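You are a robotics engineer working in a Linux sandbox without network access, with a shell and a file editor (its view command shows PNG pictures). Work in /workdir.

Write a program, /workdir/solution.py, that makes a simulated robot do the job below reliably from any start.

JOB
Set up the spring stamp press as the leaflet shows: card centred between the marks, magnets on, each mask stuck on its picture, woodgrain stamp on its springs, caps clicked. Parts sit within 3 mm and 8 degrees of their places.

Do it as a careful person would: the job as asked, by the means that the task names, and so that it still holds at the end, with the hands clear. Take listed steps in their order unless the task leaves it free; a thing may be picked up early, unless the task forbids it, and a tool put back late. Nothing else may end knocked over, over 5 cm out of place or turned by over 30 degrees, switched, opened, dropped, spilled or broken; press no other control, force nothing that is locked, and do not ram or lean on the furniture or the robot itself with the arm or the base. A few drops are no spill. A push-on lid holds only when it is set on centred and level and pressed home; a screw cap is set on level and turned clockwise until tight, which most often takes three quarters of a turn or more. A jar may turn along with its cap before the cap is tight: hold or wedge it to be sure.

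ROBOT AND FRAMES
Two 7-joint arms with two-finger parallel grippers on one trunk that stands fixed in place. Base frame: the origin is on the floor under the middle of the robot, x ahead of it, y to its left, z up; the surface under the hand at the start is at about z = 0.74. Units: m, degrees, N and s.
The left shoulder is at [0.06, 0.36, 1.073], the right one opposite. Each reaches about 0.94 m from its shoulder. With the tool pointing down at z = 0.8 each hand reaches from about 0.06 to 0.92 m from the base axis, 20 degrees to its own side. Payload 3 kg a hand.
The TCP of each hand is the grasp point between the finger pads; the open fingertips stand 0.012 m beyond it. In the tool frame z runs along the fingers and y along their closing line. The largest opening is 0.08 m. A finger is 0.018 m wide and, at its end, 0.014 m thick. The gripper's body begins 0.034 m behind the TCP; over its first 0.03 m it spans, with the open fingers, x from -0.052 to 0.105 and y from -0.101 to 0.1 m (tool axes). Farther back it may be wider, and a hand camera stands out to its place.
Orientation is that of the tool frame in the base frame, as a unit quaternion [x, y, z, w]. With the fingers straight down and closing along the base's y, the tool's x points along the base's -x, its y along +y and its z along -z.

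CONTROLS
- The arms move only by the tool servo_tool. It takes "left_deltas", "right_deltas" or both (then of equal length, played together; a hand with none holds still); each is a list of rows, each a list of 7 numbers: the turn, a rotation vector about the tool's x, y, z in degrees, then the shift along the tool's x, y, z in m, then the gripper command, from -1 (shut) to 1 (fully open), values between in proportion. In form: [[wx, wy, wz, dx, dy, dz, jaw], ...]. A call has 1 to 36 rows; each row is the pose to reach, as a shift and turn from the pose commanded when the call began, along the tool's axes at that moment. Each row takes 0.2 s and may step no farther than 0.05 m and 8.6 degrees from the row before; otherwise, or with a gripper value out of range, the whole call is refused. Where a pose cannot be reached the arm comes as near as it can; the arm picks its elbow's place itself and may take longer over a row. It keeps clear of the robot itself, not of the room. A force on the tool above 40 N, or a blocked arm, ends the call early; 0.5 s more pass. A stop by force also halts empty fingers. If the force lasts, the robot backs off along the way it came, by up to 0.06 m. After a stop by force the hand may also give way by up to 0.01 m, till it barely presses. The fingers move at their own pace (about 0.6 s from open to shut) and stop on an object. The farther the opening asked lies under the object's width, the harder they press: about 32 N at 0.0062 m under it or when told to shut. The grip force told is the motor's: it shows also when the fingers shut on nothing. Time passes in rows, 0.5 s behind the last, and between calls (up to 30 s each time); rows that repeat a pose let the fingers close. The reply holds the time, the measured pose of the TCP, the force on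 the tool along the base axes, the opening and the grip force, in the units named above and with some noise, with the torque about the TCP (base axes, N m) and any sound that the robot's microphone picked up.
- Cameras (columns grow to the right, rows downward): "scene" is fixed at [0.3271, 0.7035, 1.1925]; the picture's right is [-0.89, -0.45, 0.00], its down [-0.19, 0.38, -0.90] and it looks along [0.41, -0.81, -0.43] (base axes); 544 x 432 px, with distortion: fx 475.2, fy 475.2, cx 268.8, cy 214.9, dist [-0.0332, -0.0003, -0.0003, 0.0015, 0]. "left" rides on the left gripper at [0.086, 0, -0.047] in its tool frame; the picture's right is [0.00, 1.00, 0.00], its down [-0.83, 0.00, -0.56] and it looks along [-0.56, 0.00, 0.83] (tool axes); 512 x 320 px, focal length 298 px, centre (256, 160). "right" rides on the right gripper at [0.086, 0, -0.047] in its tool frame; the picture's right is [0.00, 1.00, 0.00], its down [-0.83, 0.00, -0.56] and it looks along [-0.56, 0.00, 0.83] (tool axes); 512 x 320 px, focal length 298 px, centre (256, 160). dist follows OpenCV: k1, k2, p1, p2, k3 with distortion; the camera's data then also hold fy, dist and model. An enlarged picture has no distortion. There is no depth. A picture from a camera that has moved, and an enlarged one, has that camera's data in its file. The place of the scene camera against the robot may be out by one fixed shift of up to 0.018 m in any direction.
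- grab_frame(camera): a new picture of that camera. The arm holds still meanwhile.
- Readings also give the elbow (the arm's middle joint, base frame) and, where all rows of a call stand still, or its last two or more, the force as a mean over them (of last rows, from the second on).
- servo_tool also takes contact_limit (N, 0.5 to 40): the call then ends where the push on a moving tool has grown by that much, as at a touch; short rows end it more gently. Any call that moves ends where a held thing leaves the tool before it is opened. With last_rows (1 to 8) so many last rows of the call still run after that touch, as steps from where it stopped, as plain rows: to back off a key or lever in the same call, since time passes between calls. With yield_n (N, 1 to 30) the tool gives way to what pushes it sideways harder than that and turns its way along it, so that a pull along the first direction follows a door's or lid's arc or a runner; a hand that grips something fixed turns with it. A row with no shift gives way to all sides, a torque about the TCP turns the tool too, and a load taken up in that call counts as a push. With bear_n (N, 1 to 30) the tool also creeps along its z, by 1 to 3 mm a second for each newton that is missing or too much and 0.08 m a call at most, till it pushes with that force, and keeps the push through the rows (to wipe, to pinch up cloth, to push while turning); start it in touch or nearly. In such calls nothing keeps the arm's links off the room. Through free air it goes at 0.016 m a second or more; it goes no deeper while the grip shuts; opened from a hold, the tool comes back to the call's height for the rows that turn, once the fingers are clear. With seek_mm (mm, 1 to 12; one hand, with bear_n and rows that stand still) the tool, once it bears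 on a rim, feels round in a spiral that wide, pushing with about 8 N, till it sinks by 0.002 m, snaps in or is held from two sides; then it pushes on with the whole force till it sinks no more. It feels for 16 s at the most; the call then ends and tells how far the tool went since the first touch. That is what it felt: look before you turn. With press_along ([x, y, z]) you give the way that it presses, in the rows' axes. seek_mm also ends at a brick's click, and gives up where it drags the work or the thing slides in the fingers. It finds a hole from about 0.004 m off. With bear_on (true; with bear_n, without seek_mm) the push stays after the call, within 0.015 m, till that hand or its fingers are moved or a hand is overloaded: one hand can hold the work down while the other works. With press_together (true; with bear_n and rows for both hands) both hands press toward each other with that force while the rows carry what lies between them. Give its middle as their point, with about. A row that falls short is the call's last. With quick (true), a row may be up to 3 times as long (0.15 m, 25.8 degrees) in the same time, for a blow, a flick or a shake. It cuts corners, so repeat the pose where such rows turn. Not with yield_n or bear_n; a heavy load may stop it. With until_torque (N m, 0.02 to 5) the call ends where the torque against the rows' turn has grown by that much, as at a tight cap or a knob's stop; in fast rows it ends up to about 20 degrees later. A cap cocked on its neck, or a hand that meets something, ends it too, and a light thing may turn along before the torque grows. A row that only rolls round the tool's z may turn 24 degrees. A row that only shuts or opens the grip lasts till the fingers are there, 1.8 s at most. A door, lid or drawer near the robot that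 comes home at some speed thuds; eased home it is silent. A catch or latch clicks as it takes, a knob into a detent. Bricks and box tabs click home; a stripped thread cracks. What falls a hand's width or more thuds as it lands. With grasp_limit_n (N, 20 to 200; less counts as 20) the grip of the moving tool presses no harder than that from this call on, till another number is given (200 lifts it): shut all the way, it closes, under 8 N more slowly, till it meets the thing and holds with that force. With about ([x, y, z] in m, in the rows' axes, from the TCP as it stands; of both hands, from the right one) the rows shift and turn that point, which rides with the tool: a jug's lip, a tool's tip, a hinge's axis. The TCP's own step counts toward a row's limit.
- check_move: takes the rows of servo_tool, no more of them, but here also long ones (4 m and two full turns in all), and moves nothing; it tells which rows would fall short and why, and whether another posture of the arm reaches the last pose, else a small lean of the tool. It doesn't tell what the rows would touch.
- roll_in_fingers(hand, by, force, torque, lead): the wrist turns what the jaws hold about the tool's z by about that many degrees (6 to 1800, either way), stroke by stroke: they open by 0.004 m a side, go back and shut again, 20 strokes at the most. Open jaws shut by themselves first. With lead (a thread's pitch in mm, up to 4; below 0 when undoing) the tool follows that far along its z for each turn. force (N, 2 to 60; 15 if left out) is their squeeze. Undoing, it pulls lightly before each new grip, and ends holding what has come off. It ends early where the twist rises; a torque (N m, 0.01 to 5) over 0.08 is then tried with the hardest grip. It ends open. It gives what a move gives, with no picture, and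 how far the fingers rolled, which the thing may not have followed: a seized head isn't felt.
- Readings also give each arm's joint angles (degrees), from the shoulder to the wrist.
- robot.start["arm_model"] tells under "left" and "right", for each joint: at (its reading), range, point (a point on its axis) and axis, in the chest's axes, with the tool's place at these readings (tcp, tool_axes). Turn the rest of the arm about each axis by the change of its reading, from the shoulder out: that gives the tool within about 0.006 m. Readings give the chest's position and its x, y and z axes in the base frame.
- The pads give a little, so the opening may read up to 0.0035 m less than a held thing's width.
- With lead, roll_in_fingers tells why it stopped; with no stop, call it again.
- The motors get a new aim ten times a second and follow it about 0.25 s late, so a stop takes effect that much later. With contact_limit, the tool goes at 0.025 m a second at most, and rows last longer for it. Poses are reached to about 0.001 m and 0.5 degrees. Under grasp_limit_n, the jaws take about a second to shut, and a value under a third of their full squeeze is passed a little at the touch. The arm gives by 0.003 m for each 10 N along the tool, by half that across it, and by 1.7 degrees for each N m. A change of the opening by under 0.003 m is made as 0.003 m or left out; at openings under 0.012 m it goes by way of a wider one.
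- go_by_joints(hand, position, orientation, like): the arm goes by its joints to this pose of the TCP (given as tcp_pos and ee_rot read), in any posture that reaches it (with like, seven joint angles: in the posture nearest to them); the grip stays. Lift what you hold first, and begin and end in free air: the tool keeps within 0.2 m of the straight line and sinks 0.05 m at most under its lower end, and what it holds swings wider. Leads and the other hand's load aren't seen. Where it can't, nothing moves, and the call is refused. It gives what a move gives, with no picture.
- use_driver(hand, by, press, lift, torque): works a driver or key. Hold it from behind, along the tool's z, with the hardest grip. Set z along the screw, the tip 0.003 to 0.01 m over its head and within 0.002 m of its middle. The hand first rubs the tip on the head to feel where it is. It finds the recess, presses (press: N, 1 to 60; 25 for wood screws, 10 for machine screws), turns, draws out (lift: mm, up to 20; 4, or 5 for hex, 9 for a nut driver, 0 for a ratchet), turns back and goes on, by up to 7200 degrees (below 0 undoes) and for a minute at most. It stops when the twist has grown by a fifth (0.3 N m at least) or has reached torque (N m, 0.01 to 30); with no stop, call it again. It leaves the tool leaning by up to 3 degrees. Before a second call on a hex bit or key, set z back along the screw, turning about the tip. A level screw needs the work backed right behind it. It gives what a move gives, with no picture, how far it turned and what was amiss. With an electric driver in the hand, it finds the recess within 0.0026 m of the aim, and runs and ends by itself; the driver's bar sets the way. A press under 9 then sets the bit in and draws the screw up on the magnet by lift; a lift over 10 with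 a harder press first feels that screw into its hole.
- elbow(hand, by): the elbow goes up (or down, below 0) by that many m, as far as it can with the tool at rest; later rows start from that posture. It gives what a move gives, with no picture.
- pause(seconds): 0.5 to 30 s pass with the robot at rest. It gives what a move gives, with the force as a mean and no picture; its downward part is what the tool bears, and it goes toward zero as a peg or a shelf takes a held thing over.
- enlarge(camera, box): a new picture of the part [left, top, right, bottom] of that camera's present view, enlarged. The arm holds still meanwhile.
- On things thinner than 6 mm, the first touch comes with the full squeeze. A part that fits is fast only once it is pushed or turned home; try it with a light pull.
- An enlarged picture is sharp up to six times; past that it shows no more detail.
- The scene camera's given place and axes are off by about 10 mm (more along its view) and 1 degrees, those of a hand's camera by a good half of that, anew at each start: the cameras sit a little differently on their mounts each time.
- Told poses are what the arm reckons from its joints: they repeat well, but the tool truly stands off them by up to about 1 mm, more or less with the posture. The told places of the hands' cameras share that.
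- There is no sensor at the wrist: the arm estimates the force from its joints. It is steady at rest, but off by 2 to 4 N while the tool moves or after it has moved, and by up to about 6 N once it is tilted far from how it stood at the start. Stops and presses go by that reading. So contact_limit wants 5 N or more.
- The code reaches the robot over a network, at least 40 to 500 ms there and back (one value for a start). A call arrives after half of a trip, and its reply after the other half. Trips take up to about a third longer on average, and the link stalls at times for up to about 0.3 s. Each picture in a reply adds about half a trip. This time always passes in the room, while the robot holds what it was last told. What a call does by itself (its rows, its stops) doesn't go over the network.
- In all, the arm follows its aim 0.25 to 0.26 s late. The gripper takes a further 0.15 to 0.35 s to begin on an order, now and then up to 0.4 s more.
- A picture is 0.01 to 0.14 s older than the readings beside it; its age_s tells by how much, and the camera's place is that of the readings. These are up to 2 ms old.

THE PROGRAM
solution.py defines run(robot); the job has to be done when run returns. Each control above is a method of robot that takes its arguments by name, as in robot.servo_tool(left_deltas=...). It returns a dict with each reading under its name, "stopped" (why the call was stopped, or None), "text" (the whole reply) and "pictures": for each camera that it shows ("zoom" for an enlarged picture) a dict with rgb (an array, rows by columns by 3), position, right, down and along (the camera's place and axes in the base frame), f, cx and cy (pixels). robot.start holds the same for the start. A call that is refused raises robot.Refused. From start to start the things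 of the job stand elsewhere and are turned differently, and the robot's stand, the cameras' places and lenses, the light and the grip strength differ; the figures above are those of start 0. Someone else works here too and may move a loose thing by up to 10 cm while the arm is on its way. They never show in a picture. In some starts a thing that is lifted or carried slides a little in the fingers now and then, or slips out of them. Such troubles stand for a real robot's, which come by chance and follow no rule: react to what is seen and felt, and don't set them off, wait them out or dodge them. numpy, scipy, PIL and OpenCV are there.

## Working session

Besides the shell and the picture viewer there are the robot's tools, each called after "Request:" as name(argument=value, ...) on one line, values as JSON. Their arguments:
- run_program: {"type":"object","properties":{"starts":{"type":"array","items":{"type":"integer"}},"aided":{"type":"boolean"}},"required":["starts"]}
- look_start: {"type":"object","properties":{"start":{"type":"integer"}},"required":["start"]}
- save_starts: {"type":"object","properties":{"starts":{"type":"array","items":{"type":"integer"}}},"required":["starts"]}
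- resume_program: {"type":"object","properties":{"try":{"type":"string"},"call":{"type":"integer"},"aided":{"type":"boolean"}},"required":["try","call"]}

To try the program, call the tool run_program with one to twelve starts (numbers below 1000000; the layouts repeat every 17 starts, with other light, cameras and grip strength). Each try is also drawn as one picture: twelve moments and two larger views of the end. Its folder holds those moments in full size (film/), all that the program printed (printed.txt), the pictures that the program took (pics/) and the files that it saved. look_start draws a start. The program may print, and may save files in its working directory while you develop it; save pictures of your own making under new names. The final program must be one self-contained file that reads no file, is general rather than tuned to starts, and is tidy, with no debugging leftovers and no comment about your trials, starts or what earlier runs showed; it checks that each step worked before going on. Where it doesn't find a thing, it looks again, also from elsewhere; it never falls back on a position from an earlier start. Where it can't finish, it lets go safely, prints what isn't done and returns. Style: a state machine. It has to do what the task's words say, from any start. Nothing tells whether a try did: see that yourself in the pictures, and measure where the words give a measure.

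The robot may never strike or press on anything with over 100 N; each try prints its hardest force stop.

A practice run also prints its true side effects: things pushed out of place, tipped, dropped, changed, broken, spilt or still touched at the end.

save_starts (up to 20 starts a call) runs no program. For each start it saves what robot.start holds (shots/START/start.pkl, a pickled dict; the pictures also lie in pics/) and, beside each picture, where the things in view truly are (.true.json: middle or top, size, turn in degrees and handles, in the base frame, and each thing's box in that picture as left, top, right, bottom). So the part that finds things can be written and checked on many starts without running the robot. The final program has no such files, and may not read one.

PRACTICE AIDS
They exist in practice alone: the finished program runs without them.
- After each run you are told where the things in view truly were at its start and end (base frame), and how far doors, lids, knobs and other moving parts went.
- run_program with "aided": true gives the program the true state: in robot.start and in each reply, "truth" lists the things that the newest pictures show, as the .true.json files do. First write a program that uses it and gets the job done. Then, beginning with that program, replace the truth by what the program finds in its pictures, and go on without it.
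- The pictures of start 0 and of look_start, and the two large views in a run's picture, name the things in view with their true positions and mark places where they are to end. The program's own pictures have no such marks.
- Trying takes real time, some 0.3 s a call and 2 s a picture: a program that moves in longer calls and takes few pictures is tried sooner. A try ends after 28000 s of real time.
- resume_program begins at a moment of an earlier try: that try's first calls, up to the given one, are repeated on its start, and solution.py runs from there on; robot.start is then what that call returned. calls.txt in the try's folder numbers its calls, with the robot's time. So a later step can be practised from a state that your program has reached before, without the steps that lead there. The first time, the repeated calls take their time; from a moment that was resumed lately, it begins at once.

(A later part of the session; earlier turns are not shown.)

```bash
cd /workdir; cat src/70_steps.py
```

```text
# ---------------------------------------------------------------- the steps of the leaflet

class Grip:
    """A way to hold a thing: the tool's pose in the thing's frame, and the jaws' openings.

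    `tips` is the height (mm) of the fingertips over the thing's origin, and `skews` are the
    turns of the thing that the closing jaws put right by themselves.
    """

    def __init__(self, tips, yaw, tilt, width=0, slack=0, skews=(0,)):
        axes, lean = hand_axes(yaw, tilt), np.radians(abs(tilt))
        pads = tips + 6.5 * np.cos(lean) + 9 * np.sin(lean)
        self.pose = Pose(mm(0, 0, pads) - axes @ mm(0, 0, 6), axes)
        self.width, self.wide, self.loose = mm(width, width + slack, width + 7)
        self.cost, self.skews = (tilt / 25) ** 2, skews


class Step:
    """One part of the leaflet: a thing, its place on the press and how it gets there."""

    side = "right"
    squeeze = 20
    clearance = 22 * MM     # from the thing's place up to where it is first held over it
    TILTS = range(-35, 26, 5)

    def __init__(self, name, thing, place, grips=()):
        self.name, self.thing, self.place, self.grips = name, thing, level(place), grips
        self.found = self.view = self.grip = None
        self.source = None  # where it was taken from

    def target(self, bench):
        return bench.press * self.place

    def goal(self, bench):
        """Where the thing is set down next."""
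        return self.target(bench)

    def reach_for(self, arm, pose, held, points, opening, skews=(0,)):
        """The best tool pose for having the thing in a pose, and what speaks against it."""
        return arm.best([(pose * way * level((0, 0, 0), skew) * held, abs(skew) / 10)
                         for way in self.thing.symmetries for skew in skews], points, opening)

    def grip_between(self, arm, start, end):
        """The grip that best suits both poses of the thing, with the tool's pose at the first."""
        points, plans = arm.bench.obstacles(without=self.found.p), []
        for grip in self.grips:
            _, there = self.reach_for(arm, end, grip.pose, points, grip.loose)
            if there < RULED_OUT:
                tool, here = self.reach_for(arm, start, grip.pose, points, grip.wide, grip.skews)
                plans.append(((grip, tool), -grip.cost - here - there))
        return next(iter(ranked(plans, -RULED_OUT)), None)

    def plan(self, arm):
        return self.grip_between(arm, self.found, self.target(arm.bench))

    def look_again(self, arm):
        """Makes sure from close by that the thing is still there, and refines its pose."""
        view = arm.zoom(self.found(self.thing.middle), self.thing.span)
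        pose, _ = self.thing.refine([self.view, view], self.found)
        if support(view, self.thing.model, pose) < self.thing.sure - 0.2:
            raise Trouble(f"the {self.name} is no longer where it was")
        return pose

    def pick(self, arm):
        plan = self.plan(arm)
        if plan is None:
            raise Trouble("no grip on it is within reach and clear of its surroundings")
        self.grip, tool = plan
        arm.jaw = self.grip.wide
        arm.travel(tool.shifted(UP * 45 * MM))
        found = self.look_again(arm)
        tool, self.found = found * self.found.inverse() * tool, found
        arm.go(tool.shifted(UP * 28 * MM), exact=True)
        if not arm.ease(tool):
            raise Trouble(f"the fingers met something on their way to the {self.name}")
        arm.take(self.thing, tool * self.grip.pose.inverse(), self.grip.width, self.squeeze)
        if not arm.bench.on_press(found.p):
            self.source = found
        arm.rise(30 * MM)

    def in_hand(self, arm, view):
        """The thing's pose in the tool frame, as a view shows it between the fingers."""
        thing, held = arm.load

        def model(view, tool):
            return [(held(outline), *rest) for outline, *rest in thing.model(view, tool * held)]

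        tool, _ = fit([view], model, arm.pose, "z", (8, 4), damping=0.2)
        tool, share = fit([view], model, tool, "xyzYZ", (3, 2, 1.5), 0.7,
                          np.array([2, 3, 0.3, 0.7, 0.7]))
        return arm.pose.inverse() * tool * held if share > 0.5 else held

    def carry(self, arm):
        """Brings the thing over its place; gives the tool's pose for seating it."""
        bench = arm.bench
        tool, _ = self.reach_for(arm, self.goal(bench), arm.load[1].inverse(), bench.obstacles(),
                                 self.grip.loose)
        if tool is None:
            raise Trouble(f"the hand cannot bring the {self.name} to its place")
        way = self.goal(bench).inverse() * tool * arm.load[1]
        arm.travel(tool.shifted(UP * self.clearance))
        view = arm.snap()
        arm.check_load(self.grip.width)
        bench.confirm_press(view)
        arm.load = self.thing, self.in_hand(arm, view)
        return self.goal(bench) * way * arm.load[1].inverse()

    def lower(self, arm, tool):
        """Lowers the thing until it bears on its place."""
        arm.go(tool.shifted(UP * self.clearance), exact=True)
        if arm.feel(tool.shifted(-UP * 4 * MM)) > 7 * MM:
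            raise Trouble(f"the {self.name} met something above its place")

    def seat(self, arm, tool):
        self.lower(arm, tool)
        arm.let_go(self.grip.loose)

    def put_back(self, arm):
        """Sets the thing down where it came from."""
        bench = arm.bench
        tool, _ = self.reach_for(arm, self.source, arm.load[1].inverse(), bench.obstacles(),
                                 self.grip.loose)
        if tool is None:
            raise Trouble(f"the hand cannot bring the {self.name} back")
        arm.travel(tool.shifted(UP * 25 * MM), exact=True)
        arm.feel(tool.shifted(-UP * 4 * MM))
        arm.let_go(self.grip.loose)
        bench.seen[self.thing].insert(0, self.source)

    def inspect(self, arm):
        """The thing's pose in the frame of its place, or None where it is not seen there."""
        target = self.target(arm.bench)
        arm.visit(target(self.thing.middle), 0.2 + self.thing.span / 5)
        self.view = arm.zoom(target(self.thing.middle), self.thing.span)
        self.found, share = self.thing.verify(self.view, target)
        return target.inverse() * self.found if share > self.thing.sure - 0.15 else None

    def is_right(self, error):
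        return norm(error.p) < 2 * MM and abs(error.yaw) < 5


class MagnetStep(Step):
    def __init__(self, name, x, y):
        super().__init__(name, MAGNET, mm(x, y, 1), [Grip(7.5, 0, t, 13, 14) for t in self.TILTS])

    def lower(self, arm, tool):
        """Stops just short of the card: held any closer, the magnet would jerk the press."""
        arm.go(tool.shifted(UP * self.clearance), exact=True)
        if not arm.ease(tool.shifted(UP * 3.3 * MM)):
            raise Trouble(f"the {self.name} met something above its place")


class MaskStep(Step):
    side = "left"

    def __init__(self, mask):
        ways = list(itertools.product((0, 180), self.TILTS))
        super().__init__(mask.name, mask, mask.place + mm(0, 0, 0.6),
                         [Grip(3.5, yaw + 90, tilt, 12, 12) for yaw, tilt in ways]
                         + [Grip(3.5, yaw, tilt, 1.6, 14, range(-30, 31, 10)) for yaw, tilt in ways])
        self.layover = None

    def target(self, bench):
        return bench.press * bench.card * self.place

    def goal(self, bench):
        return self.layover or self.target(bench)

    def plan(self, arm):
        """Where no one grip serves both ends, the mask is first set down in a handier pose."""
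        target, self.layover = self.target(arm.bench), None
        plan = super().plan(arm)
        spots = [self.found.p, *arm.bench.vacated[self.side]]
        for skew, spot in itertools.product((0, -40, 40), spots):
            layover = level(spot, target.yaw + skew)
            if not plan and self.grip_between(arm, layover, target):
                plan = self.grip_between(arm, self.found, layover)
                self.layover = layover
        return plan

    def lower(self, arm, tool):
        """Sets the mask down and, on its picture, presses it on with about 10 N."""
        super().lower(arm, tool)
        if not self.layover:
            arm.play([arm.pose.shifted(-UP * z * MM) for z in (2, 4, 5, 5, 5, 5, 5, 5, 2, 0.5)])


class SpringStep(Step):
    clearance = POST_TIP + 12 * MM

    def __init__(self, name, y):
        super().__init__(name, SPRING, mm(0, y, -4), [Grip(13.5, 0, t, 14, 14) for t in self.TILTS])

    def lower(self, arm, tool):
        arm.go(tool.shifted(UP * self.clearance), exact=True)
        short = arm.feel(tool, step=2.5 * MM)
        if short > POST_TIP - 8 * MM:
            raise Trouble(f"the {self.name} did not go over its post")
        if short > 2 * MM:
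            arm.feel(tool, limit=10)


class BarStep(Step):
    squeeze = 200
    clearance = 31 * MM

    def __init__(self):
        super().__init__(BAR.name, BAR, mm(0, 0, 28.3),
                         [Grip(14.5, yaw, tilt, 30, 24) for yaw in range(0, 180, 15)
                          for tilt in range(-20, 21, 5)])

    def lower(self, arm, tool):
        arm.go(tool.shifted(UP * self.clearance), exact=True)
        short = arm.feel(tool)
        if short > 2 * MM:
            arm.play([arm.pose] * 12, bear_n=7, yield_n=3,
                     press_along=[float(v) for v in -arm.pose.axes[2]])
        if arm.pose.p[2] - tool.p[2] > 18 * MM:
            raise Trouble("the stamp bar did not go over the posts")

    def is_right(self, error):
        return norm(error.p) < 3 * MM and error.tilt < 3


class CapStep(Step):
    squeeze = 200

    def __init__(self, name, y):
        super().__init__(name, CAP, mm(0, y, 37), [Grip(4.5, 0, t, 18, 14) for t in self.TILTS])
        self.clicked = False

    def lower(self, arm, tool):
        arm.go(tool.shifted(UP * self.clearance), exact=True)
        arm.heard.clear()
        short = arm.feel(tool.shifted(-UP * 10 * MM)) - 10 * MM
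        if short > 7 * MM:
            raise Trouble(f"the {self.name} did not go over its post")
        for limit in (16, 28):
            if not arm.heard:
                arm.feel(tool.shifted(-UP * 20 * MM), limit=limit)
        self.clicked = bool(arm.heard)

    def is_right(self, error):
        return self.clicked and norm(error.p) < 3 * MM


class CardStep(Step):
    """The card is raised where it juts out from its rest, and laid down over its far edge.

    Until the jaws shut on it, and after they open, it lies on the heel of the lower pad.
    """

    side = "left"
    squeeze = 200
    HEEL = -4.5 * MM            # along the tool
    HEEL_HEIGHT = 22.3 * MM     # over the table, with the fingertip just clear of it
    REST_HEIGHT = 24 * MM
    ON_REST = 47, 111           # the y of the line that the card turns about, and how far off
    ON_PLATEN = 62, 142         # the heel is then; the shutting jaws squeeze the card out a little

    def __init__(self):
        super().__init__(CARD.name, CARD, mm(0, 0, 1))

    def propping(self, frame, hinge, slope, pitch, opening):
        """The tool pose in which the heel bears a sloping card, to one side of the near post.

        The card rises at `slope` toward the robot, and the fingers point `pitch` below the level.
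        """
        heel = mm(34, hinge[0], 0) - turn(x=-slope) @ mm(0, hinge[1], 0)
        axes = turn(x=90 - pitch) @ DOWN
        return frame * Pose(heel - axes @ (0, -opening / 2, self.HEEL), axes)

    def hinged(self, frame, hinge, rows, first, last):
        """Tool poses and jaw openings for going from one (slope, pitch, opening) to another."""
        stages = np.linspace(first, last, rows + 1)[1:]
        return [self.propping(frame, hinge, *stage) for stage in stages], list(stages[:, 2])

    def under(self, bench, back):
        """The tool pose with the lower finger on the table, `back` short of its place."""
        frame = level((*self.found.p[:2], bench.table + self.HEEL_HEIGHT), self.found.yaw)
        return self.propping(frame * Pose((0, -back, 0)), self.ON_REST, 0, 46, OPEN)

    def pick(self, arm):
        bench, arm.jaw = arm.bench, OPEN
        arm.travel(self.under(bench, 30 * MM).shifted(UP * 50 * MM))
        self.found = self.look_again(arm)
        arm.go(self.under(bench, 30 * MM).shifted(UP * 5 * MM), exact=True)
        if arm.feel(self.under(bench, 20 * MM), self.under(bench, -2 * MM), limit=14) > 3 * MM:
            raise Trouble("the fingers met something on their way to the card")
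        rest = level((*self.found.p[:2], bench.table + self.REST_HEIGHT), self.found.yaw), self.ON_REST
        arm.play(*self.hinged(*rest, 21, (0, 46, OPEN), (17, 45, 14 * MM)))
        arm.play([self.propping(*rest, 17, 45, 10 * MM)] * 2, [0, 0], grasp_limit_n=self.squeeze)
        arm.load = CARD, self.propping(Pose(), self.ON_PLATEN, 0, 0, 0).inverse()
        arm.go(*self.hinged(*rest, 7, (17, 45, 9 * MM), (30, 30, 0))[0])
        arm.rise(40 * MM)
        bench.forget(self.found.p)

    def footing(self, bench):
        return self.propping(bench.press, self.ON_PLATEN, 35, 35, 0).shifted(UP * MM)

    def carry(self, arm):
        arm.travel(self.footing(arm.bench).shifted(UP * 50 * MM))
        arm.bench.confirm_press(arm.snap())
        return self.footing(arm.bench)

    def seat(self, arm, tool):
        platen = arm.bench.press, self.ON_PLATEN
        arm.go(tool.shifted(UP * 10 * MM), tool, exact=True)
        arm.load = None
        arm.play([self.propping(*platen, 35, 35, 12 * MM)] * 3, [12 * MM] * 3)
        arm.play(*self.hinged(*platen, 22, (35, 35, 12 * MM), (9.8, 43, OPEN)))
        arm.go(arm.pose.shifted(arm.bench.press.axes @ mm(0, -20, 0)))
        arm.rise(90 * MM)

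    def inspect(self, arm):
        return arm.bench.card and self.place.inverse() * arm.bench.card

    def is_right(self, error):
        return norm(error.p) < 2.5 * MM and abs(error.yaw) < 3

    def centre(self, arm):
        """Slides the card to the middle under the tips of the spread fingers.

        It goes by a detour, since the card only turns with the fingers while it slides.
        """
        press, error, opening = arm.bench.press, self.inspect(arm), 66 * MM
        options = [(press * error * level(mm(0, y, 1)) * Grip(0, yaw, tilt).pose,
                    (tilt / 5) ** 2 + (y / 15) ** 2 + abs(abs(yaw) - 90) / 30)
                   for y in (0, -15, 15, -30) for yaw in range(-180, 180, 15) for tilt in (0, 5, 10)]
        tool, _ = arm.best(options, arm.bench.obstacles(), opening)
        if tool is None:
            raise Trouble("the hand cannot reach the card on the press")
        arm.jaw = opening
        arm.travel(tool.shifted(UP * 45 * MM))
        arm.bench.confirm_press(arm.snap())
        arm.go(tool.shifted(UP * 6 * MM), exact=True)
        arm.feel(tool.shifted(-UP * 6 * MM))
        arm.play([arm.pose.shifted(-UP * 5 * MM)] * 3)
        start = arm.pose
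        goal = press * error.inverse() * press.inverse() * start
        aside = Pose(goal.p + press.axes @ mm(8, 0, 0), turn(z=-error.yaw / 2) @ start.axes)
        arm.play(arm.way(start, aside, goal, goal, step=2 * MM))
        arm.play([goal] * 2)
        arm.play([arm.pose.shifted(UP * height * MM) for height in (3, 6, 12, 25, 45)])


def leaflet():
    """The steps in the leaflet's order."""
    return [CardStep(), MagnetStep("far magnet", -42, 55), MagnetStep("near magnet", 42, -55),
            *map(MaskStep, MASKS), SpringStep("far spring", 100), SpringStep("near spring", -100),
            BarStep(), CapStep("far cap", 100), CapStep("near cap", -100)]
```

```bash
cd /workdir; cat src/80_job.py; cat x/dev.py x/log.py x/e7.py; cat build ed.py L
```

```text
# ---------------------------------------------------------------- the state machine

class Job:
    """Each state is a method that does its work and returns the next state, or None at the end."""

    ATTEMPTS = 6
    KIT = {"left": [CARD, *MASKS], "right": [MAGNET, SPRING, CAP, BAR]}

    def __init__(self, robot):
        self.robot, self.bench = robot, Bench()
        self.arms = {side: Arm(robot, side, self.bench) for side in self.KIT}
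        self.steps = leaflet()
        self.arm = self.seating = None
        self.card_step = self.steps[0]
        self.attempts, self.slides, self.pulled = 0, 0, 0.0
        self.state = self.calibrate

    @property
    def step(self):
        return self.steps[0]

    def run(self):
        while self.state:
            try:
                self.state = self.state()
            except (Trouble, self.robot.Refused) as trouble:
                print(f"{self.step.name}: {trouble}")
                self.state = self.recover

    # -- getting to know the table

    def spots(self, arm):
        """Points spread over the table, beginning on the arm's own side."""
        return [np.array([x, y * -arm.inward, self.bench.table])
                for y in (0.25, 0.0, 0.48, -0.2) for x in (0.64, 0.78, 0.48)]

    def first_sight(self, arm):
        for spot in sorted(self.spots(arm), key=lambda spot: abs(spot[1])):
            view = arm.look(spot, 0.38, tilts=(0, 10, 20))
            pose = view and find_bare_press(view, level(spot + UP * PLATEN_HEIGHT), 0.3,
                                            range(0, 360, 4))
            if pose:
                return view, pose
        raise Trouble("the press is nowhere to be seen")

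    def sightings(self, arm):
        """The press as one hand's camera sees it from many sides."""
        found = [self.first_sight(arm)]
        press = level(found[0][1].p, found[0][1].yaw)
        facing = turn(z=arm.azimuth(press.p))
        for yaw, tilt, roll in ((-70, 0, 0), (0, 0, -25), (0, -20, 0), (0, 15, 0), (0, 0, 25),
                                (80, 0, 0)):
            axes = hand_axes(yaw * arm.inward, tilt, roll)
            pose, _ = arm.best([(arm.aimed(press.p, 0.25, facing @ turn(y=-lean) @ axes), lean)
                                for lean in range(0, 21, 5)], self.bench.obstacles(), 0, (0,))
            if pose:
                arm.travel(pose)
                view = arm.snap()
                found.append((view, find_bare_press(view, press, 0.15, (-2, 0, 2))))
        return [(view, pose) for view, pose in found if pose]

    def survey(self, arm):
        """Looks over the arm's side of the table for the kit and for what stands in the way."""
        bench, axes, views = self.bench, hand_axes(0, 12), []
        eye = bench.press.p + (-0.2, -0.17 * arm.inward, 0.32) - axes @ arm.camera.p
        for shift in ((0, 0, 0), (0, -0.06 * arm.inward, 0), (-0.045, 0, 0)):
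            arm.travel(Pose(eye + shift, axes))
            views.append(arm.snap())
        bench.clutter = np.r_[bench.clutter, standing_points(views, bench.table)]
        bench.put_press(bench.press)
        bench.note(views[0], self.KIT[arm.side])

    def feel_platen(self, arm):
        """The platen's height, felt with the tips of the shut fingers."""
        press = self.bench.press
        tool, _ = arm.best([(press * level(mm(x, y, 0)) * Grip(0, yaw, 0).pose, 0)
                            for x in (-35, 0, 35) for y in (0, -50) for yaw in range(0, 360, 45)],
                           self.bench.obstacles(), 0)
        if tool is None:
            return None
        arm.travel(tool.shifted(UP * 60 * MM))
        self.bench.confirm_press(arm.snap())
        arm.go(tool.shifted(UP * 12 * MM))
        short = arm.feel(tool.shifted(-UP * 8 * MM))
        height = arm.pose.p[2] - FINGERTIP
        arm.rise(60 * MM)
        return height if 2 * MM < short < 14 * MM else None

    def calibrate(self):
        for arm in self.arms.values():
            arm.jaw = 0
            arm.go(arm.home)
        for side in ("right", "left"):
            if self.arms[side].platen is None:
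                arm = self.take_up(side)
                sightings = self.sightings(arm)
                arm.mount, press, agreeing = calibrated(sightings)
                if agreeing < max(5, len(sightings) - 1):
                    arm.mount = Pose()
                    raise Trouble("the pictures of the press do not agree")
                self.bench.put_press(press)
                self.survey(arm)
                arm.mount, press, _ = calibrated(sightings, self.feel_platen(arm))
                arm.platen = press.p[2]
                self.bench.put_press(press)
        return self.draw_nearer

    def draw_nearer(self):
        """Where the far end of the press is at the end of the arms' reach, pulls it in a little."""
        arm, bench = self.arm, self.bench
        beyond = max(apart(bench.press(mm(0, 100, 0)), self.arms["right"].shoulder),
                     apart(bench.press(mm(20, 50, 0)), self.arms["left"].shoulder)) - 0.82
        pull = min(1.2 * beyond, 42 * MM - self.pulled)
        points = bench.press.local(bench.obstacles())
        ahead = points[(abs(points[:, 0]) < 88 * MM) & (points[:, 1] < -118 * MM), 1]
        pull = min(pull, -128 * MM - ahead.max(initial=-1))
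        tool, _ = arm.best([(bench.press * level(mm(0, -100, 0)) * Grip(12, yaw, 10).pose, 0)
                            for yaw in range(0, 360, 30)], bench.obstacles(), 26 * MM)
        if pull > 10 * MM and tool:
            self.pulled += pull
            arm.jaw = 26 * MM
            arm.travel(tool.shifted(UP * 55 * MM))
            if arm.ease(tool):
                arm.set_jaw(0, grasp_limit_n=20)
                arm.feel(tool.shifted(bench.press.axes @ (0, -pull, 0)), limit=20, step=3 * MM)
                bench.put_press(bench.press.shifted((arm.pose.p - tool.p) * (1, 1, 0)))
            arm.let_go(26 * MM)
            self.locate_press()
        return self.find

    def take_up(self, side):
        """Makes that arm the working one, with the other one out of its way."""
        if self.arm and self.arm.side != side:
            self.arm.travel(self.arm.home)
        self.arm = self.arms[side]
        return self.arm

    def locate_press(self):
        """Looks at the press, which is loose, and gives the view in which it was found."""
        arm, bench = self.arm, self.bench
        last = level((*bench.press.p[:2], arm.platen), bench.press.yaw)
        for distance, yaw in ((0.24, 0), (0.3, 45), (0.38, 0), (0.38, -45)):
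            view = arm.look(last.p, distance, yaws=(yaw, yaw + 30))
            for anew in (False, True) if view else ():
                guess = guess_press(view, last, 0.25, range(-40, 41, 4)) if anew else last
                pose, share = fit([view], covered_press_model, guess, "xyZ", (6, 3, 1.5))
                if share > 0.6:
                    bench.put_press(pose)
                    if apart(pose.p, last.p) < 20 * MM:
                        return view
                    last = pose
                    break
        raise Trouble("the press is not where it was")

    # -- one step of the leaflet

    def begin(self):
        self.attempts = self.slides = 0
        if self.step.side != self.arm.side:
            self.take_up(self.step.side)
            self.locate_press()
        return self.find

    def find(self):
        """Looks for the step's thing where it was last seen, and then all over the table."""
        arm, bench, thing = self.arm, self.bench, self.step.thing
        spots, tried = [pose.p for pose in bench.seen.get(thing, [])[:3]] + self.spots(arm), []
        while spots and len(tried) < 20:
            tried.append(spots.pop(0))
            view = arm.look(tried[-1], 0.24 + thing.span / 5)
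            if view is None:
                continue
            bench.note(view, self.KIT[arm.side])
            for guess in bench.seen[thing][:5]:
                if view.shows(guess(1.3 * thing.bounds)).all():
                    close = arm.zoom(guess(thing.middle), thing.span)
                    pose, share = thing.settle([close], guess)
                    if share > thing.sure and -8 * MM < pose.p[2] - bench.table < 40 * MM:
                        self.step.found, self.step.view = pose, close
                        return self.pick
                elif apart(tried + spots[:3], guess.p).min() > 30 * MM:
                    spots.insert(0, guess.p)
        raise Trouble("it is nowhere to be seen")

    def pick(self):
        self.step.pick(self.arm)
        return self.carry

    def carry(self):
        self.seating = self.step.carry(self.arm)
        return self.seat

    def seat(self):
        self.step.seat(self.arm, self.seating)
        return self.check_card

    def check_card(self):
        """Sees where the press and the card are now, and whether the card needs centring."""
        bench, laying = self.bench, self.step is self.card_step
        card, share = CARD.verify(self.locate_press(), self.card_step.target(bench))
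        if share > 0.55 or laying:
            bench.card = bench.press.inverse() * card if share > 0.55 else None
        if self.arm.load:
            return self.carry
        error, slack = self.card_step.inspect(self.arm), 1 if laying else 1.6
        if error and self.slides < 5 and BAR not in [thing for thing, _ in bench.seated]:
            if norm(error.p) > slack * 1.2 * MM or abs(error.yaw) > slack * 0.9:
                return self.centre
        return self.check

    def centre(self):
        self.slides += 1
        self.bench.seen[CARD] = []
        self.card_step.centre(self.arm)
        return self.check_card

    def check(self):
        step, bench = self.step, self.bench
        error = step.inspect(self.arm)
        if error is None:
            return self.retry(self.find)
        if not step.is_right(error):
            return self.retry(self.pick)
        bench.seated.append((step.thing, bench.press.inverse() * step.target(bench)))
        bench.forget(step.target(bench).p)
        self.steps.pop(0)
        return self.begin if self.steps else self.finish

    # -- when something has gone wrong

    def retry(self, state):
        self.attempts += 1
        return state if self.attempts < self.ATTEMPTS else self.finish

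    def recover(self):
        self.attempts += 1
        if self.attempts >= self.ATTEMPTS:
            return self.finish
        if self.arms["left"].platen is None:
            return self.calibrate
        self.arm.rise(30 * MM)
        if not self.arm.is_loaded():
            self.arm.load = None
        elif self.attempts % 2 == 0 and self.step.source:
            self.step.put_back(self.arm)
        return self.check_card

    def finish(self):
        with contextlib.suppress(Trouble, self.robot.Refused):
            if self.arm.is_loaded():
                self.step.put_back(self.arm)
        for arm in self.arms.values():
            with contextlib.suppress(Trouble, self.robot.Refused):
                arm.travel(arm.home)
        if self.steps:
            print("Not done:", ", ".join(step.name for step in self.steps))
        return None


def run(robot):
    Job(robot).run()
import pickle,time
T0=time.time(); GUARD=900
class TooSlow(BaseException): pass
np.set_printoptions(precision=4,suppress=True,linewidth=200)
def fmt(p): return 'None' if p is None else '(%.1f %.1f %.1f | %.1f t%.1f)'%(*(p.p*1e3),p.yaw,p.tilt)
class Rec:
    def __init__(s,robot): s.r=robot; s.start=robot.start; s.Refused=robot.Refused; s.log=[]; s.tag=''; s.truth={}; s.last=[]; s.n=0; s.clock=robot.start['clock']; s.note(robot.start)
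    def note(s,r):
        if r.get('truth'): s.last=r['truth']
        for name in {t['name'] for t in r.get('truth') or []}:
            new=[t for t in r['truth'] if t['name']==name]
            if len(new)>=len(s.truth.get(name,[])): s.truth[name]=new
    def T(s,n): return [t for k,v in s.truth.items() if n in k for t in v]
    def now(s,n): return ' '.join('(%.1f %.1f %.1f y%.1f t%.0f)'%(*np.array(t['centre'])*1e3,t['yaw'],t.get('tilt',0)) for t in s.last if n in t['name'])
    def __getattr__(s,n):
        def f(**k):
            if time.time()-T0>GUARD: raise TooSlow()
            s.n+=1; t=time.time(); r=getattr(s.r,n)(**k); s.note(r); s.real=time.time()-t; s.took=r.get('clock',s.clock)-s.clock; s.clock=r.get('clock',s.clock); s.reply=r
            with open('times.txt','a') as o: o.write('%d %s %s %.1f +%.1f real %.1f\n'%(s.n,s.tag,n,s.clock,s.took,s.real))
            for p in (r.get('pictures') or {}).values(): s.log.append(dict(tag=s.tag,side=k.get('camera'),pic=p,truth=r.get('truth')))
            return r
        return f
def rep(a,t):
    r=a.reading; print(t,r['clock'],np.array(a.read('tcp_pos'))*1e3,'F',a.read('ft_force'),'op',a.read('opening'),a.read('grip_force'),(r['stopped'] or '')[:70],r.get('heard',''))
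import os
SAVE=True
def _tap(cls,name,fn):
    old=getattr(cls,name)
    def new(s,*a,**k):
        r=old(s,*a,**k); fn(s,r,*a); return r
    new.__name__=name; setattr(cls,name,new)
TN={'magnet':'knob magnet','spring':'coil','cap':'post cap','card':'card panel','stamp bar':'stamp bar'}
def tru(robot,thing,near):
    T=[t for t in robot.last if TN.get(thing.name,thing.name) in t['name']]
    if not T: return '?'
    t=min(T,key=lambda t:norm(np.array(t['centre'])-near.p)); c=near(mm(0,0,{'magnet':10,'spring':16,'cap':9,'card':-.5,'stamp bar':15.5}.get(thing.name,8)))
    return 'err(%.1f %.1f %.1f y%.1f t%.0f/%.0f)'%(*(c-t['centre'])*1e3,0 if isinstance(thing,Round) else wrap(near.yaw-t['yaw']),near.tilt,t.get('tilt',0))
def run(robot):
    robot=Rec(robot); out=open('log.txt','w'); os.makedirs('st',exist_ok=True)
    THINGS={t.name:t for t in (CARD,BAR,MAGNET,SPRING,CAP,*MASKS)}
    class P(pickle.Pickler):
        def persistent_id(s,o):
            if o is robot: return ('robot',)
            if isinstance(o,type) and globals().get(o.__name__) is o: return ('class',o.__name__)
            if isinstance(o,(Card,Bar,Round,Mask)): return ('thing',o.name)
    class U(pickle.Unpickler):
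        def persistent_load(s,i): return robot if i[0]=='robot' else globals()[i[1]] if i[0]=='class' else THINGS[i[1]]
    RES=globals().get('RESUME')
    if RES:
        import glob; d,robot.start,robot.n,name=U(open(glob.glob('/workdir/runs/%s*/st/%d_*'%RES)[0],'rb')).load()
        J=Job(robot); J.__dict__.update(d)
        fresh={s.name:s for s in leaflet()}
        for s in J.steps: s.__dict__.update({k:v for k,v in fresh[s.name].__dict__.items() if k not in s.__dict__ or k=='grips'})
        for side,a in J.arms.items(): a.__dict__.update({k:v for k,v in Arm(robot,side,J.bench).__dict__.items() if k not in a.__dict__})
        J.bench.__dict__.update({k:v for k,v in Bench().__dict__.items() if k not in J.bench.__dict__})
    else: J=Job(robot); name='calibrate'
    def save(n):
        if n in('begin','find','centre','pick','carry','seat','check_card'):
            with open('st/%d_%s'%(robot.n,n),'wb') as f: P(f).dump(({k:v for k,v in J.__dict__.items() if k!='state'},robot.start,robot.n,n))
    def say(*a): print('%4.0f #%d'%(max(x.reading['clock'] for x in J.arms.values()),robot.n),*a,file=out,flush=True)
    def wrapstate(n):
        old=getattr(Job,n)
        def new(s):
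            robot.tag=n+':'+(s.steps[0].name if s.steps else ''); st=s.steps[0] if s.steps else None
            if SAVE: save(n)
            try: r=old(s)
            except Exception as e: say('!!',robot.tag,repr(e)[:200]); raise
            if n=='find': say(robot.tag,fmt(st.found),tru(robot,st.thing,st.found))
            if n=='pick': say('  pick',fmt(st.found),tru(robot,st.thing,st.found),'op',s.arm.read('opening'),'hand yaw %.0f tilt %.0f'%(wrap(s.arm.split(s.arm.pose)[1]),np.degrees(np.arcsin(s.arm.pose.axes[2,0]))*-1),'layover' if getattr(st,'layover',None) else '')
            if n=='carry' and st.grip: say('  held',fmt(st.grip.pose*s.arm.load[1]),tru(robot,st.thing,s.arm.pose*s.arm.load[1]),'op',s.arm.read('opening'),CONF[0])
            if n=='carry' and not st.grip: say('  held',CONF[0])
            if n=='check_card': CONF[1]='card %s press %s'%(fmt(s.bench.card),fmt(s.bench.press))
            if n=='check_card' and r.__name__!='check': say('  '+CONF[1],'->',r.__name__)
            if n=='check': e=CONF[2]; say('  check',fmt(e),e and tru(robot,st.thing,st.target(s.bench)*e),CONF[1],'->',r.__name__)
            if n in('calibrate','draw_nearer'): say(n,fmt(s.bench.press),robot.now('stamp press'),[round(a.platen*1e3,1) for a in s.arms.values()])
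            return r
        new.__name__=n; setattr(Job,n,new)
    for n in 'calibrate draw_nearer begin find pick carry seat check_card check centre recover finish'.split(): wrapstate(n)
    def felt(a,r,goal,*k):
        if robot.tag.startswith('seat') or r>.0015: say('    feel short %.1f'%(r*1e3),a.reading.get('heard',''),a.read('ft_force'))
    _tap(Arm,'feel',felt)
    def played(a,r,*k):
        if r and 'changed by as much' not in r: say('    STOP',r[:200])
        elif a.reading.get('heard') and not robot.tag.endswith('cap'): say('    HEARD',a.reading['heard'])
    _tap(Arm,'play',played)
    oldc=Bench.confirm_press
    def conf(b,v):
        p=b.press; q,sh=fit([v],b.press_model,p,"xyZ",(4,2,1.5),.7,damping=1); CONF[0]='conf %s %.2f'%(fmt(p.inverse()*q),sh)
        if sh<.6: say('    '+CONF[0])
        oldc(b,v)
    Bench.confirm_press=conf; CONF=['','',None]
    for c in (Step,CardStep): _tap(c,'inspect',lambda s,r,*a:CONF.__setitem__(2,r))
    oldview=Arm.view
    def view(a,p):
        v=oldview(a,p)
        if robot.log and robot.log[-1]['pic'] is p: robot.log[-1].update(mount=(a.mount.p,a.mount.axes),tool=(a.pose.p,a.pose.axes),fingers=v.fingers,press=J.bench.press and (J.bench.press.p,J.bench.press.axes),load=a.load and (a.load[1].p,a.load[1].axes))
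        return v
    Arm.view=view
    J.state=getattr(J,name)
    try: globals().get('experiment',lambda J,r,s:J.run())(J,robot,say)
    except TooSlow: say('GUARD')
    except Exception:
        import traceback; say('CRASH',traceback.format_exc()[-900:])
    finally: pickle.dump(dict(log=robot.log,clutter=J.bench.clutter),open('data.pkl','wb'))
RESUME=('026',162); GUARD=500
def experiment(J,robot,say):
    arm=J.arm; tool=J.seating; b=J.bench; M=tool*arm.load[1]
    def st(): return 'x%.1f F%.1f'%(robot.real/max(robot.took,.1),arm.read('ft_force')[2])
    arm.go(tool.shifted(UP*.5*MM)); arm.set_jaw(.022); say(st())
    top=Pose(M.p+UP*(16.4*MM+FINGERTIP),tool.axes)
    arm.play([arm.pose.shifted(UP*.01),top.shifted(UP*4*MM),top.shifted(UP*4*MM)],[.022,.022,0]); arm.set_jaw(0); say(st())
    for depth,lift in [(3,(2,1,0,-1,-2)),(3,(-4,)),(3,(2.5,2,1.5,1,.5,0,-.5,-1,-2)),(5,(3,1,-1,-3)),(3,(2,1,0,-1,-2)),(3,(-4,)),(5,(3,1,-1,-3)),(3,(2,1,0,-1,-2))]:
        arm.play([top.shifted(UP*z*MM) for z in (1,-1,-depth,-depth)]); arm.reading=robot.pause(seconds=.5); a=st()+' dz %.1f'%((arm.pose.p[2]-top.p[2])*1e3)
        arm.reading=robot.servo_tool(left_deltas=[[0,0,0,0,0,(z-depth)*MM,-1.] for z in lift]); arm.aim=arm.pose; c=st()
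        arm.reading=robot.pause(seconds=.5); say(depth,len(lift),a,'|',c,'|',st())
    robot.grab_frame(camera='left'); say(robot.now('beech'))
#!/bin/sh
cd /workdir; python3 - "$@" <<'P'
import glob,sys
t='\n\n'.join(open(f).read().rstrip('\n')+'\n' for f in sorted(glob.glob('src/*.py')))
open('sol.py','w').write(t)
for f in sys.argv[1:]: t+='\n\n'+open(f).read()
open('solution.py','w').write(t); compile(t,'solution.py','exec')
P
def edit(f,*pairs):
    t=open(f).read()
    for a,b in zip(pairs[::2],pairs[1::2]):
        assert t.count(a)==1,(t.count(a),a)
        t=t.replace(a,b)
    open(f,'w').write(t)
def between(f,a,b,new):
    t=open(f).read(); assert t.count(a)==1,(t.count(a),a)
    i=t.index(a); j=t.index(b,i) if b else len(t)
    open(f,'w').write(t[:i]+new+t[j:])
#!/bin/sh
# logs of the last run (or of run $1)
cd /workdir; n=${1:-$(ls -d runs/* | tail -1 | cut -c6-8)}; for d in runs/${n}_*; do echo "== $d"; cat $d/log.txt; done | sed 's/ t0\.0//g; s/np.float64//g; s/ t0\/0//g; s/ y0\.0//g'
```

```bash
cd /workdir; grep -h "STOP\|HEARD" runs/*/log.txt | cut -c1-220 | sort | uniq -c | sort -rn | head -20; grep -rhi "left the\|slipp\|no longer\|lost" runs/*/calls.txt | cut -c1-250 | head; ./L 026 | cut -c1-200; nproc; free -g | head -2
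```

```text
      1  280 #170     STOP stopped in row 4 (left hand): the held thing left the tool; the commanded pose is now the measured one
      1  243 #151     STOP stopped in row 1 (right hand): the force on the tool passed its limit at 45 N (the readings are from after the stop); the commanded pose is now the measured one
      1   45     STOP stopped in row 5 (right hand): the force on the tool passed its limit at 40 N (the readings are from after the stop); the commanded pose is now the measured one
== runs/026_start1
 195 #112 find:far magnet (584.7 -365.1 744.6 | 0.0) err(0.7 -0.1 -3.4)
 204 #118   pick (583.4 -365.1 748.1 | 0.0) err(-0.6 -1.1 -29.9) op 0.0122 hand yaw 0 tilt 0 
 209 #120   held (-0.7 0.3 0.8 | 0.1 t0.2) err(0.6 -1.4 0.0) op 0.0122 conf (-0.2 0.4 0.0 | 0.2) 0.60
 212 #122     feel short 0.7  [0.0, 0.4, 1.1]
 219 #128   check (-0.3 -0.1 0.0 | -0.0) err(0.5 -0.5 0.9) card (0.8 -0.2 1.0 | -0.4) press (607.5 -8.9 755.9 | -88.8) -> begin
 223 #131 find:near magnet (600.9 -295.6 746.6 | 0.0) err(0.9 -0.6 -1.4)
 231 #137   pick (600.6 -295.8 747.1 | 0.0) err(0.6 -0.8 -30.9) op 0.0122 hand yaw 0 tilt 0 
 235 #139   held (-0.3 -0.1 0.2 | -0.1 t0.1) err(0.7 -1.0 -0.5) op 0.0122 conf (0.5 -0.3 0.0 | -0.2) 0.63
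 238 #141     feel short 0.2  [1.1, 0.8, 0.0]
 244 #147   check (0.5 -1.1 0.0 | -0.0) err(0.2 -0.4 -0.1) card (0.8 -0.2 1.0 | -0.4) press (607.4 -8.7 755.9 | -88.8) -> begin
 254 #154 find:beech mask (721.2 200.7 743.8 | -80.6) err(1.2 0.7 -4.2 y0.4)
 265 #160   pick (720.4 201.0 746.4 | -80.6) err(0.4 -1.0 -31.6 y0.4) op 0.0115 hand yaw 10 tilt -0 
 268 #162   held (-0.6 0.7 -5.0 | 0.5 t0.8) err(0.5 0.3 -0.3 y0.1 t1/0) op 0.0115 conf (0.2 -0.1 0.0 | 0.1) 0.74
 274 #164     feel short 3.4  [0.3, 1.4, 1.4]
 283 #171   check (-0.6 -0.7 0.0 | -0.4) err(0.2 0.1 0.2 y0.3) card (0.9 0.0 1.0 | -0.3) press (606.5 -7.5 755.6 | -89.0) -> begin
 288 #180 find:birch mask (729.0 249.4 742.7 | -65.4) err(2.0 0.4 -5.3 y-0.4)
 295 #182 !! pick:birch mask Trouble('the birch mask is no longer where it was')
 301 #187   check (-0.1 -0.1 0.0 | 0.2) err(-117.3 -228.1 9.2 y-24.1) card (0.9 0.0 1.0 | -0.3) press (606.2 -7.4 755.6 | -89.0) -> begin
 305 #192 find:maple mask (722.7 153.6 744.6 | -110.7) err(0.7 0.6 -3.4 y-0.7)
 315 #198   pick (721.8 153.6 747.1 | -110.6) err(-0.2 -0.4 -29.9 y-0.6 t0/1) op 0.0115 hand yaw -21 tilt 5 
 318 #200   held (-0.9 -0.4 0.1 | 1.4 t0.3) err(-1.2 0.8 -0.2 y0.7 t0/1) op 0.0115 conf (0.4 0.3 0.0 | -0.0) 0.65
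 324 #203     feel short 3.6  [1.7, 0.3, 1.2]
 334 #210   check (0.1 0.3 0.0 | -0.9) err(-0.8 1.0 0.2 y-0.2) card (0.9 0.2 1.0 | -0.3) press (606.5 -7.6 755.6 | -89.0) -> begin
 339 #215 find:small acorn mask (669.8 169.5 737.9 | -80.4) err(3.8 -0.5 -10.1 y-0.4)
 348 #221   pick (666.8 170.6 746.6 | -79.6) err(0.8 0.6 -31.4 y0.4) op 0.0115 hand yaw 11 tilt 5 
 351 #223   held (-0.5 0.3 0.1 | -0.3 t0.2) err(0.1 0.0 -0.3 y0.7) op 0.0115 conf (0.5 -0.9 0.0 | 0.1) 0.70
 357 #226     feel short 3.4  [0.7, 0.4, 2.5]
 367 #233   check (-0.4 -0.9 0.0 | -0.5) err(0.2 0.4 0.2 y0.2) card (0.9 0.3 1.0 | -0.3) press (606.3 -7.6 755.6 | -89.0) -> begin
 371 #238 find:large acorn mask (669.9 230.4 743.1 | -105.0) err(1.9 0.4 -4.9 y-0.0)
 381 #243 !! pick:large acorn mask Trouble('it is not between the fingers')
 388 #248   check (0.1 -0.2 0.0 | 1.0) err(4.4 -4.0 -124.8 y-52.3 t0/1) card (0.9 0.2 1.0 | -0.3) press (606.4 -7.6 755.6 | -89.0) -> begin
 405 #258 find:far spring (692.2 -386.2 747.2 | 0.0) err(0.2 -0.2 -0.8)
 416 #265   pick (691.5 -386.2 748.9 | 0.0) err(0.5 -1.2 -29.1) op 0.0134 hand yaw 0 tilt 10 
 421 #267   held (-0.6 0.7 -0.6 | 0.0 t0.5) err(-0.5 -0.7 1.1 t0/1) op 0.0134 conf (0.3 0.3 0.0 | 0.1) 0.70
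 428 #269     feel short 1.2  [0.8, 1.4, 2.8]
 434 #275   check (0.3 0.5 0.6 | 0.0) err(0.8 -1.1 0.4) card (1.1 0.1 1.0 | -0.5) press (607.3 -8.9 755.9 | -88.8) -> begin
 437 #278 find:near spring (704.7 -333.3 742.6 | 0.0) err(2.7 -0.3 -5.4)
 447 #284   pick (702.3 -333.3 748.3 | 0.0) err(-0.7 -1.3 -29.7) op 0.0134 hand yaw 0 tilt -10 
 452 #286   held (2.7 -0.3 -4.1 | 0.0 t8.3) err(1.6 0.3 -3.9 t9/0) op 0.0134 conf (0.0 -0.2 0.0 | 0.0) 0.83
 456 #288     feel short 50.9  [1.1, 2.4, 1.0]
 456 #288 !! seat:near spring Trouble('the near spring did not go over its post')
 459 #291   card (1.1 0.1 1.0 | -0.5) press (607.5 -8.9 755.9 | -88.8) -> carry
 462 #293   held (2.7 1.0 -3.8 | -0.0 t8.2) err(0.8 0.5 -3.9 t0/8) op 0.0134 conf (0.0 -0.1 0.0 | -0.0) 0.93
 468 #295     feel short 0.7  [0.9, 1.4, 0.1]
 474 #301   check (0.8 -1.2 3.0 | 0.0) err(0.2 -1.0 2.9) card (1.1 0.1 1.0 | -0.5) press (607.4 -9.0 755.9 | -88.8) -> pick
 486 #307   pick (505.6 -12.5 757.7 | -88.8) err(-0.4 -1.5 -24.3) op 0.0131 hand yaw 31 tilt 20 
 487 #309   held (2.4 0.4 -7.4 | -0.5 t0.2) err(1.4 0.6 -1.1 t0/1) op 0.0131 conf (0.1 -0.2 0.0 | -0.0) 0.61
 488 #311 !! seat:near spring Refused('the controller broke the call off; the robot may have moved')
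 499 #315   card (1.1 0.0 1.0 | -0.4) press (607.2 -9.1 755.9 | -88.8) -> carry
 502 #317   held (2.4 0.4 -7.4 | -0.5 t0.2) err(1.5 -0.5 -0.8 t0/1) op 0.0131 conf (-0.0 -0.3 0.0 | -0.0) 0.70
 503 #319 !! seat:near spring Refused('the controller broke the call off; the robot may have moved')
 521 #324     feel short 2.5  [0.5, -0.5, 0.7]
 528 #330   check (-30.2 38.2 -96.2 | 0.0) err(-162.1 25.9 -96.3) card (1.1 0.0 1.0 | -0.4) press (607.2 -9.0 755.9 | -88.8) -> pick
 528 #330 !! pick:near spring Trouble('no grip on it is within reach and clear of its surroundings')
2
               total        used        free      shared  buff/cache   available
Mem:               3           0           3           0           0           3
```

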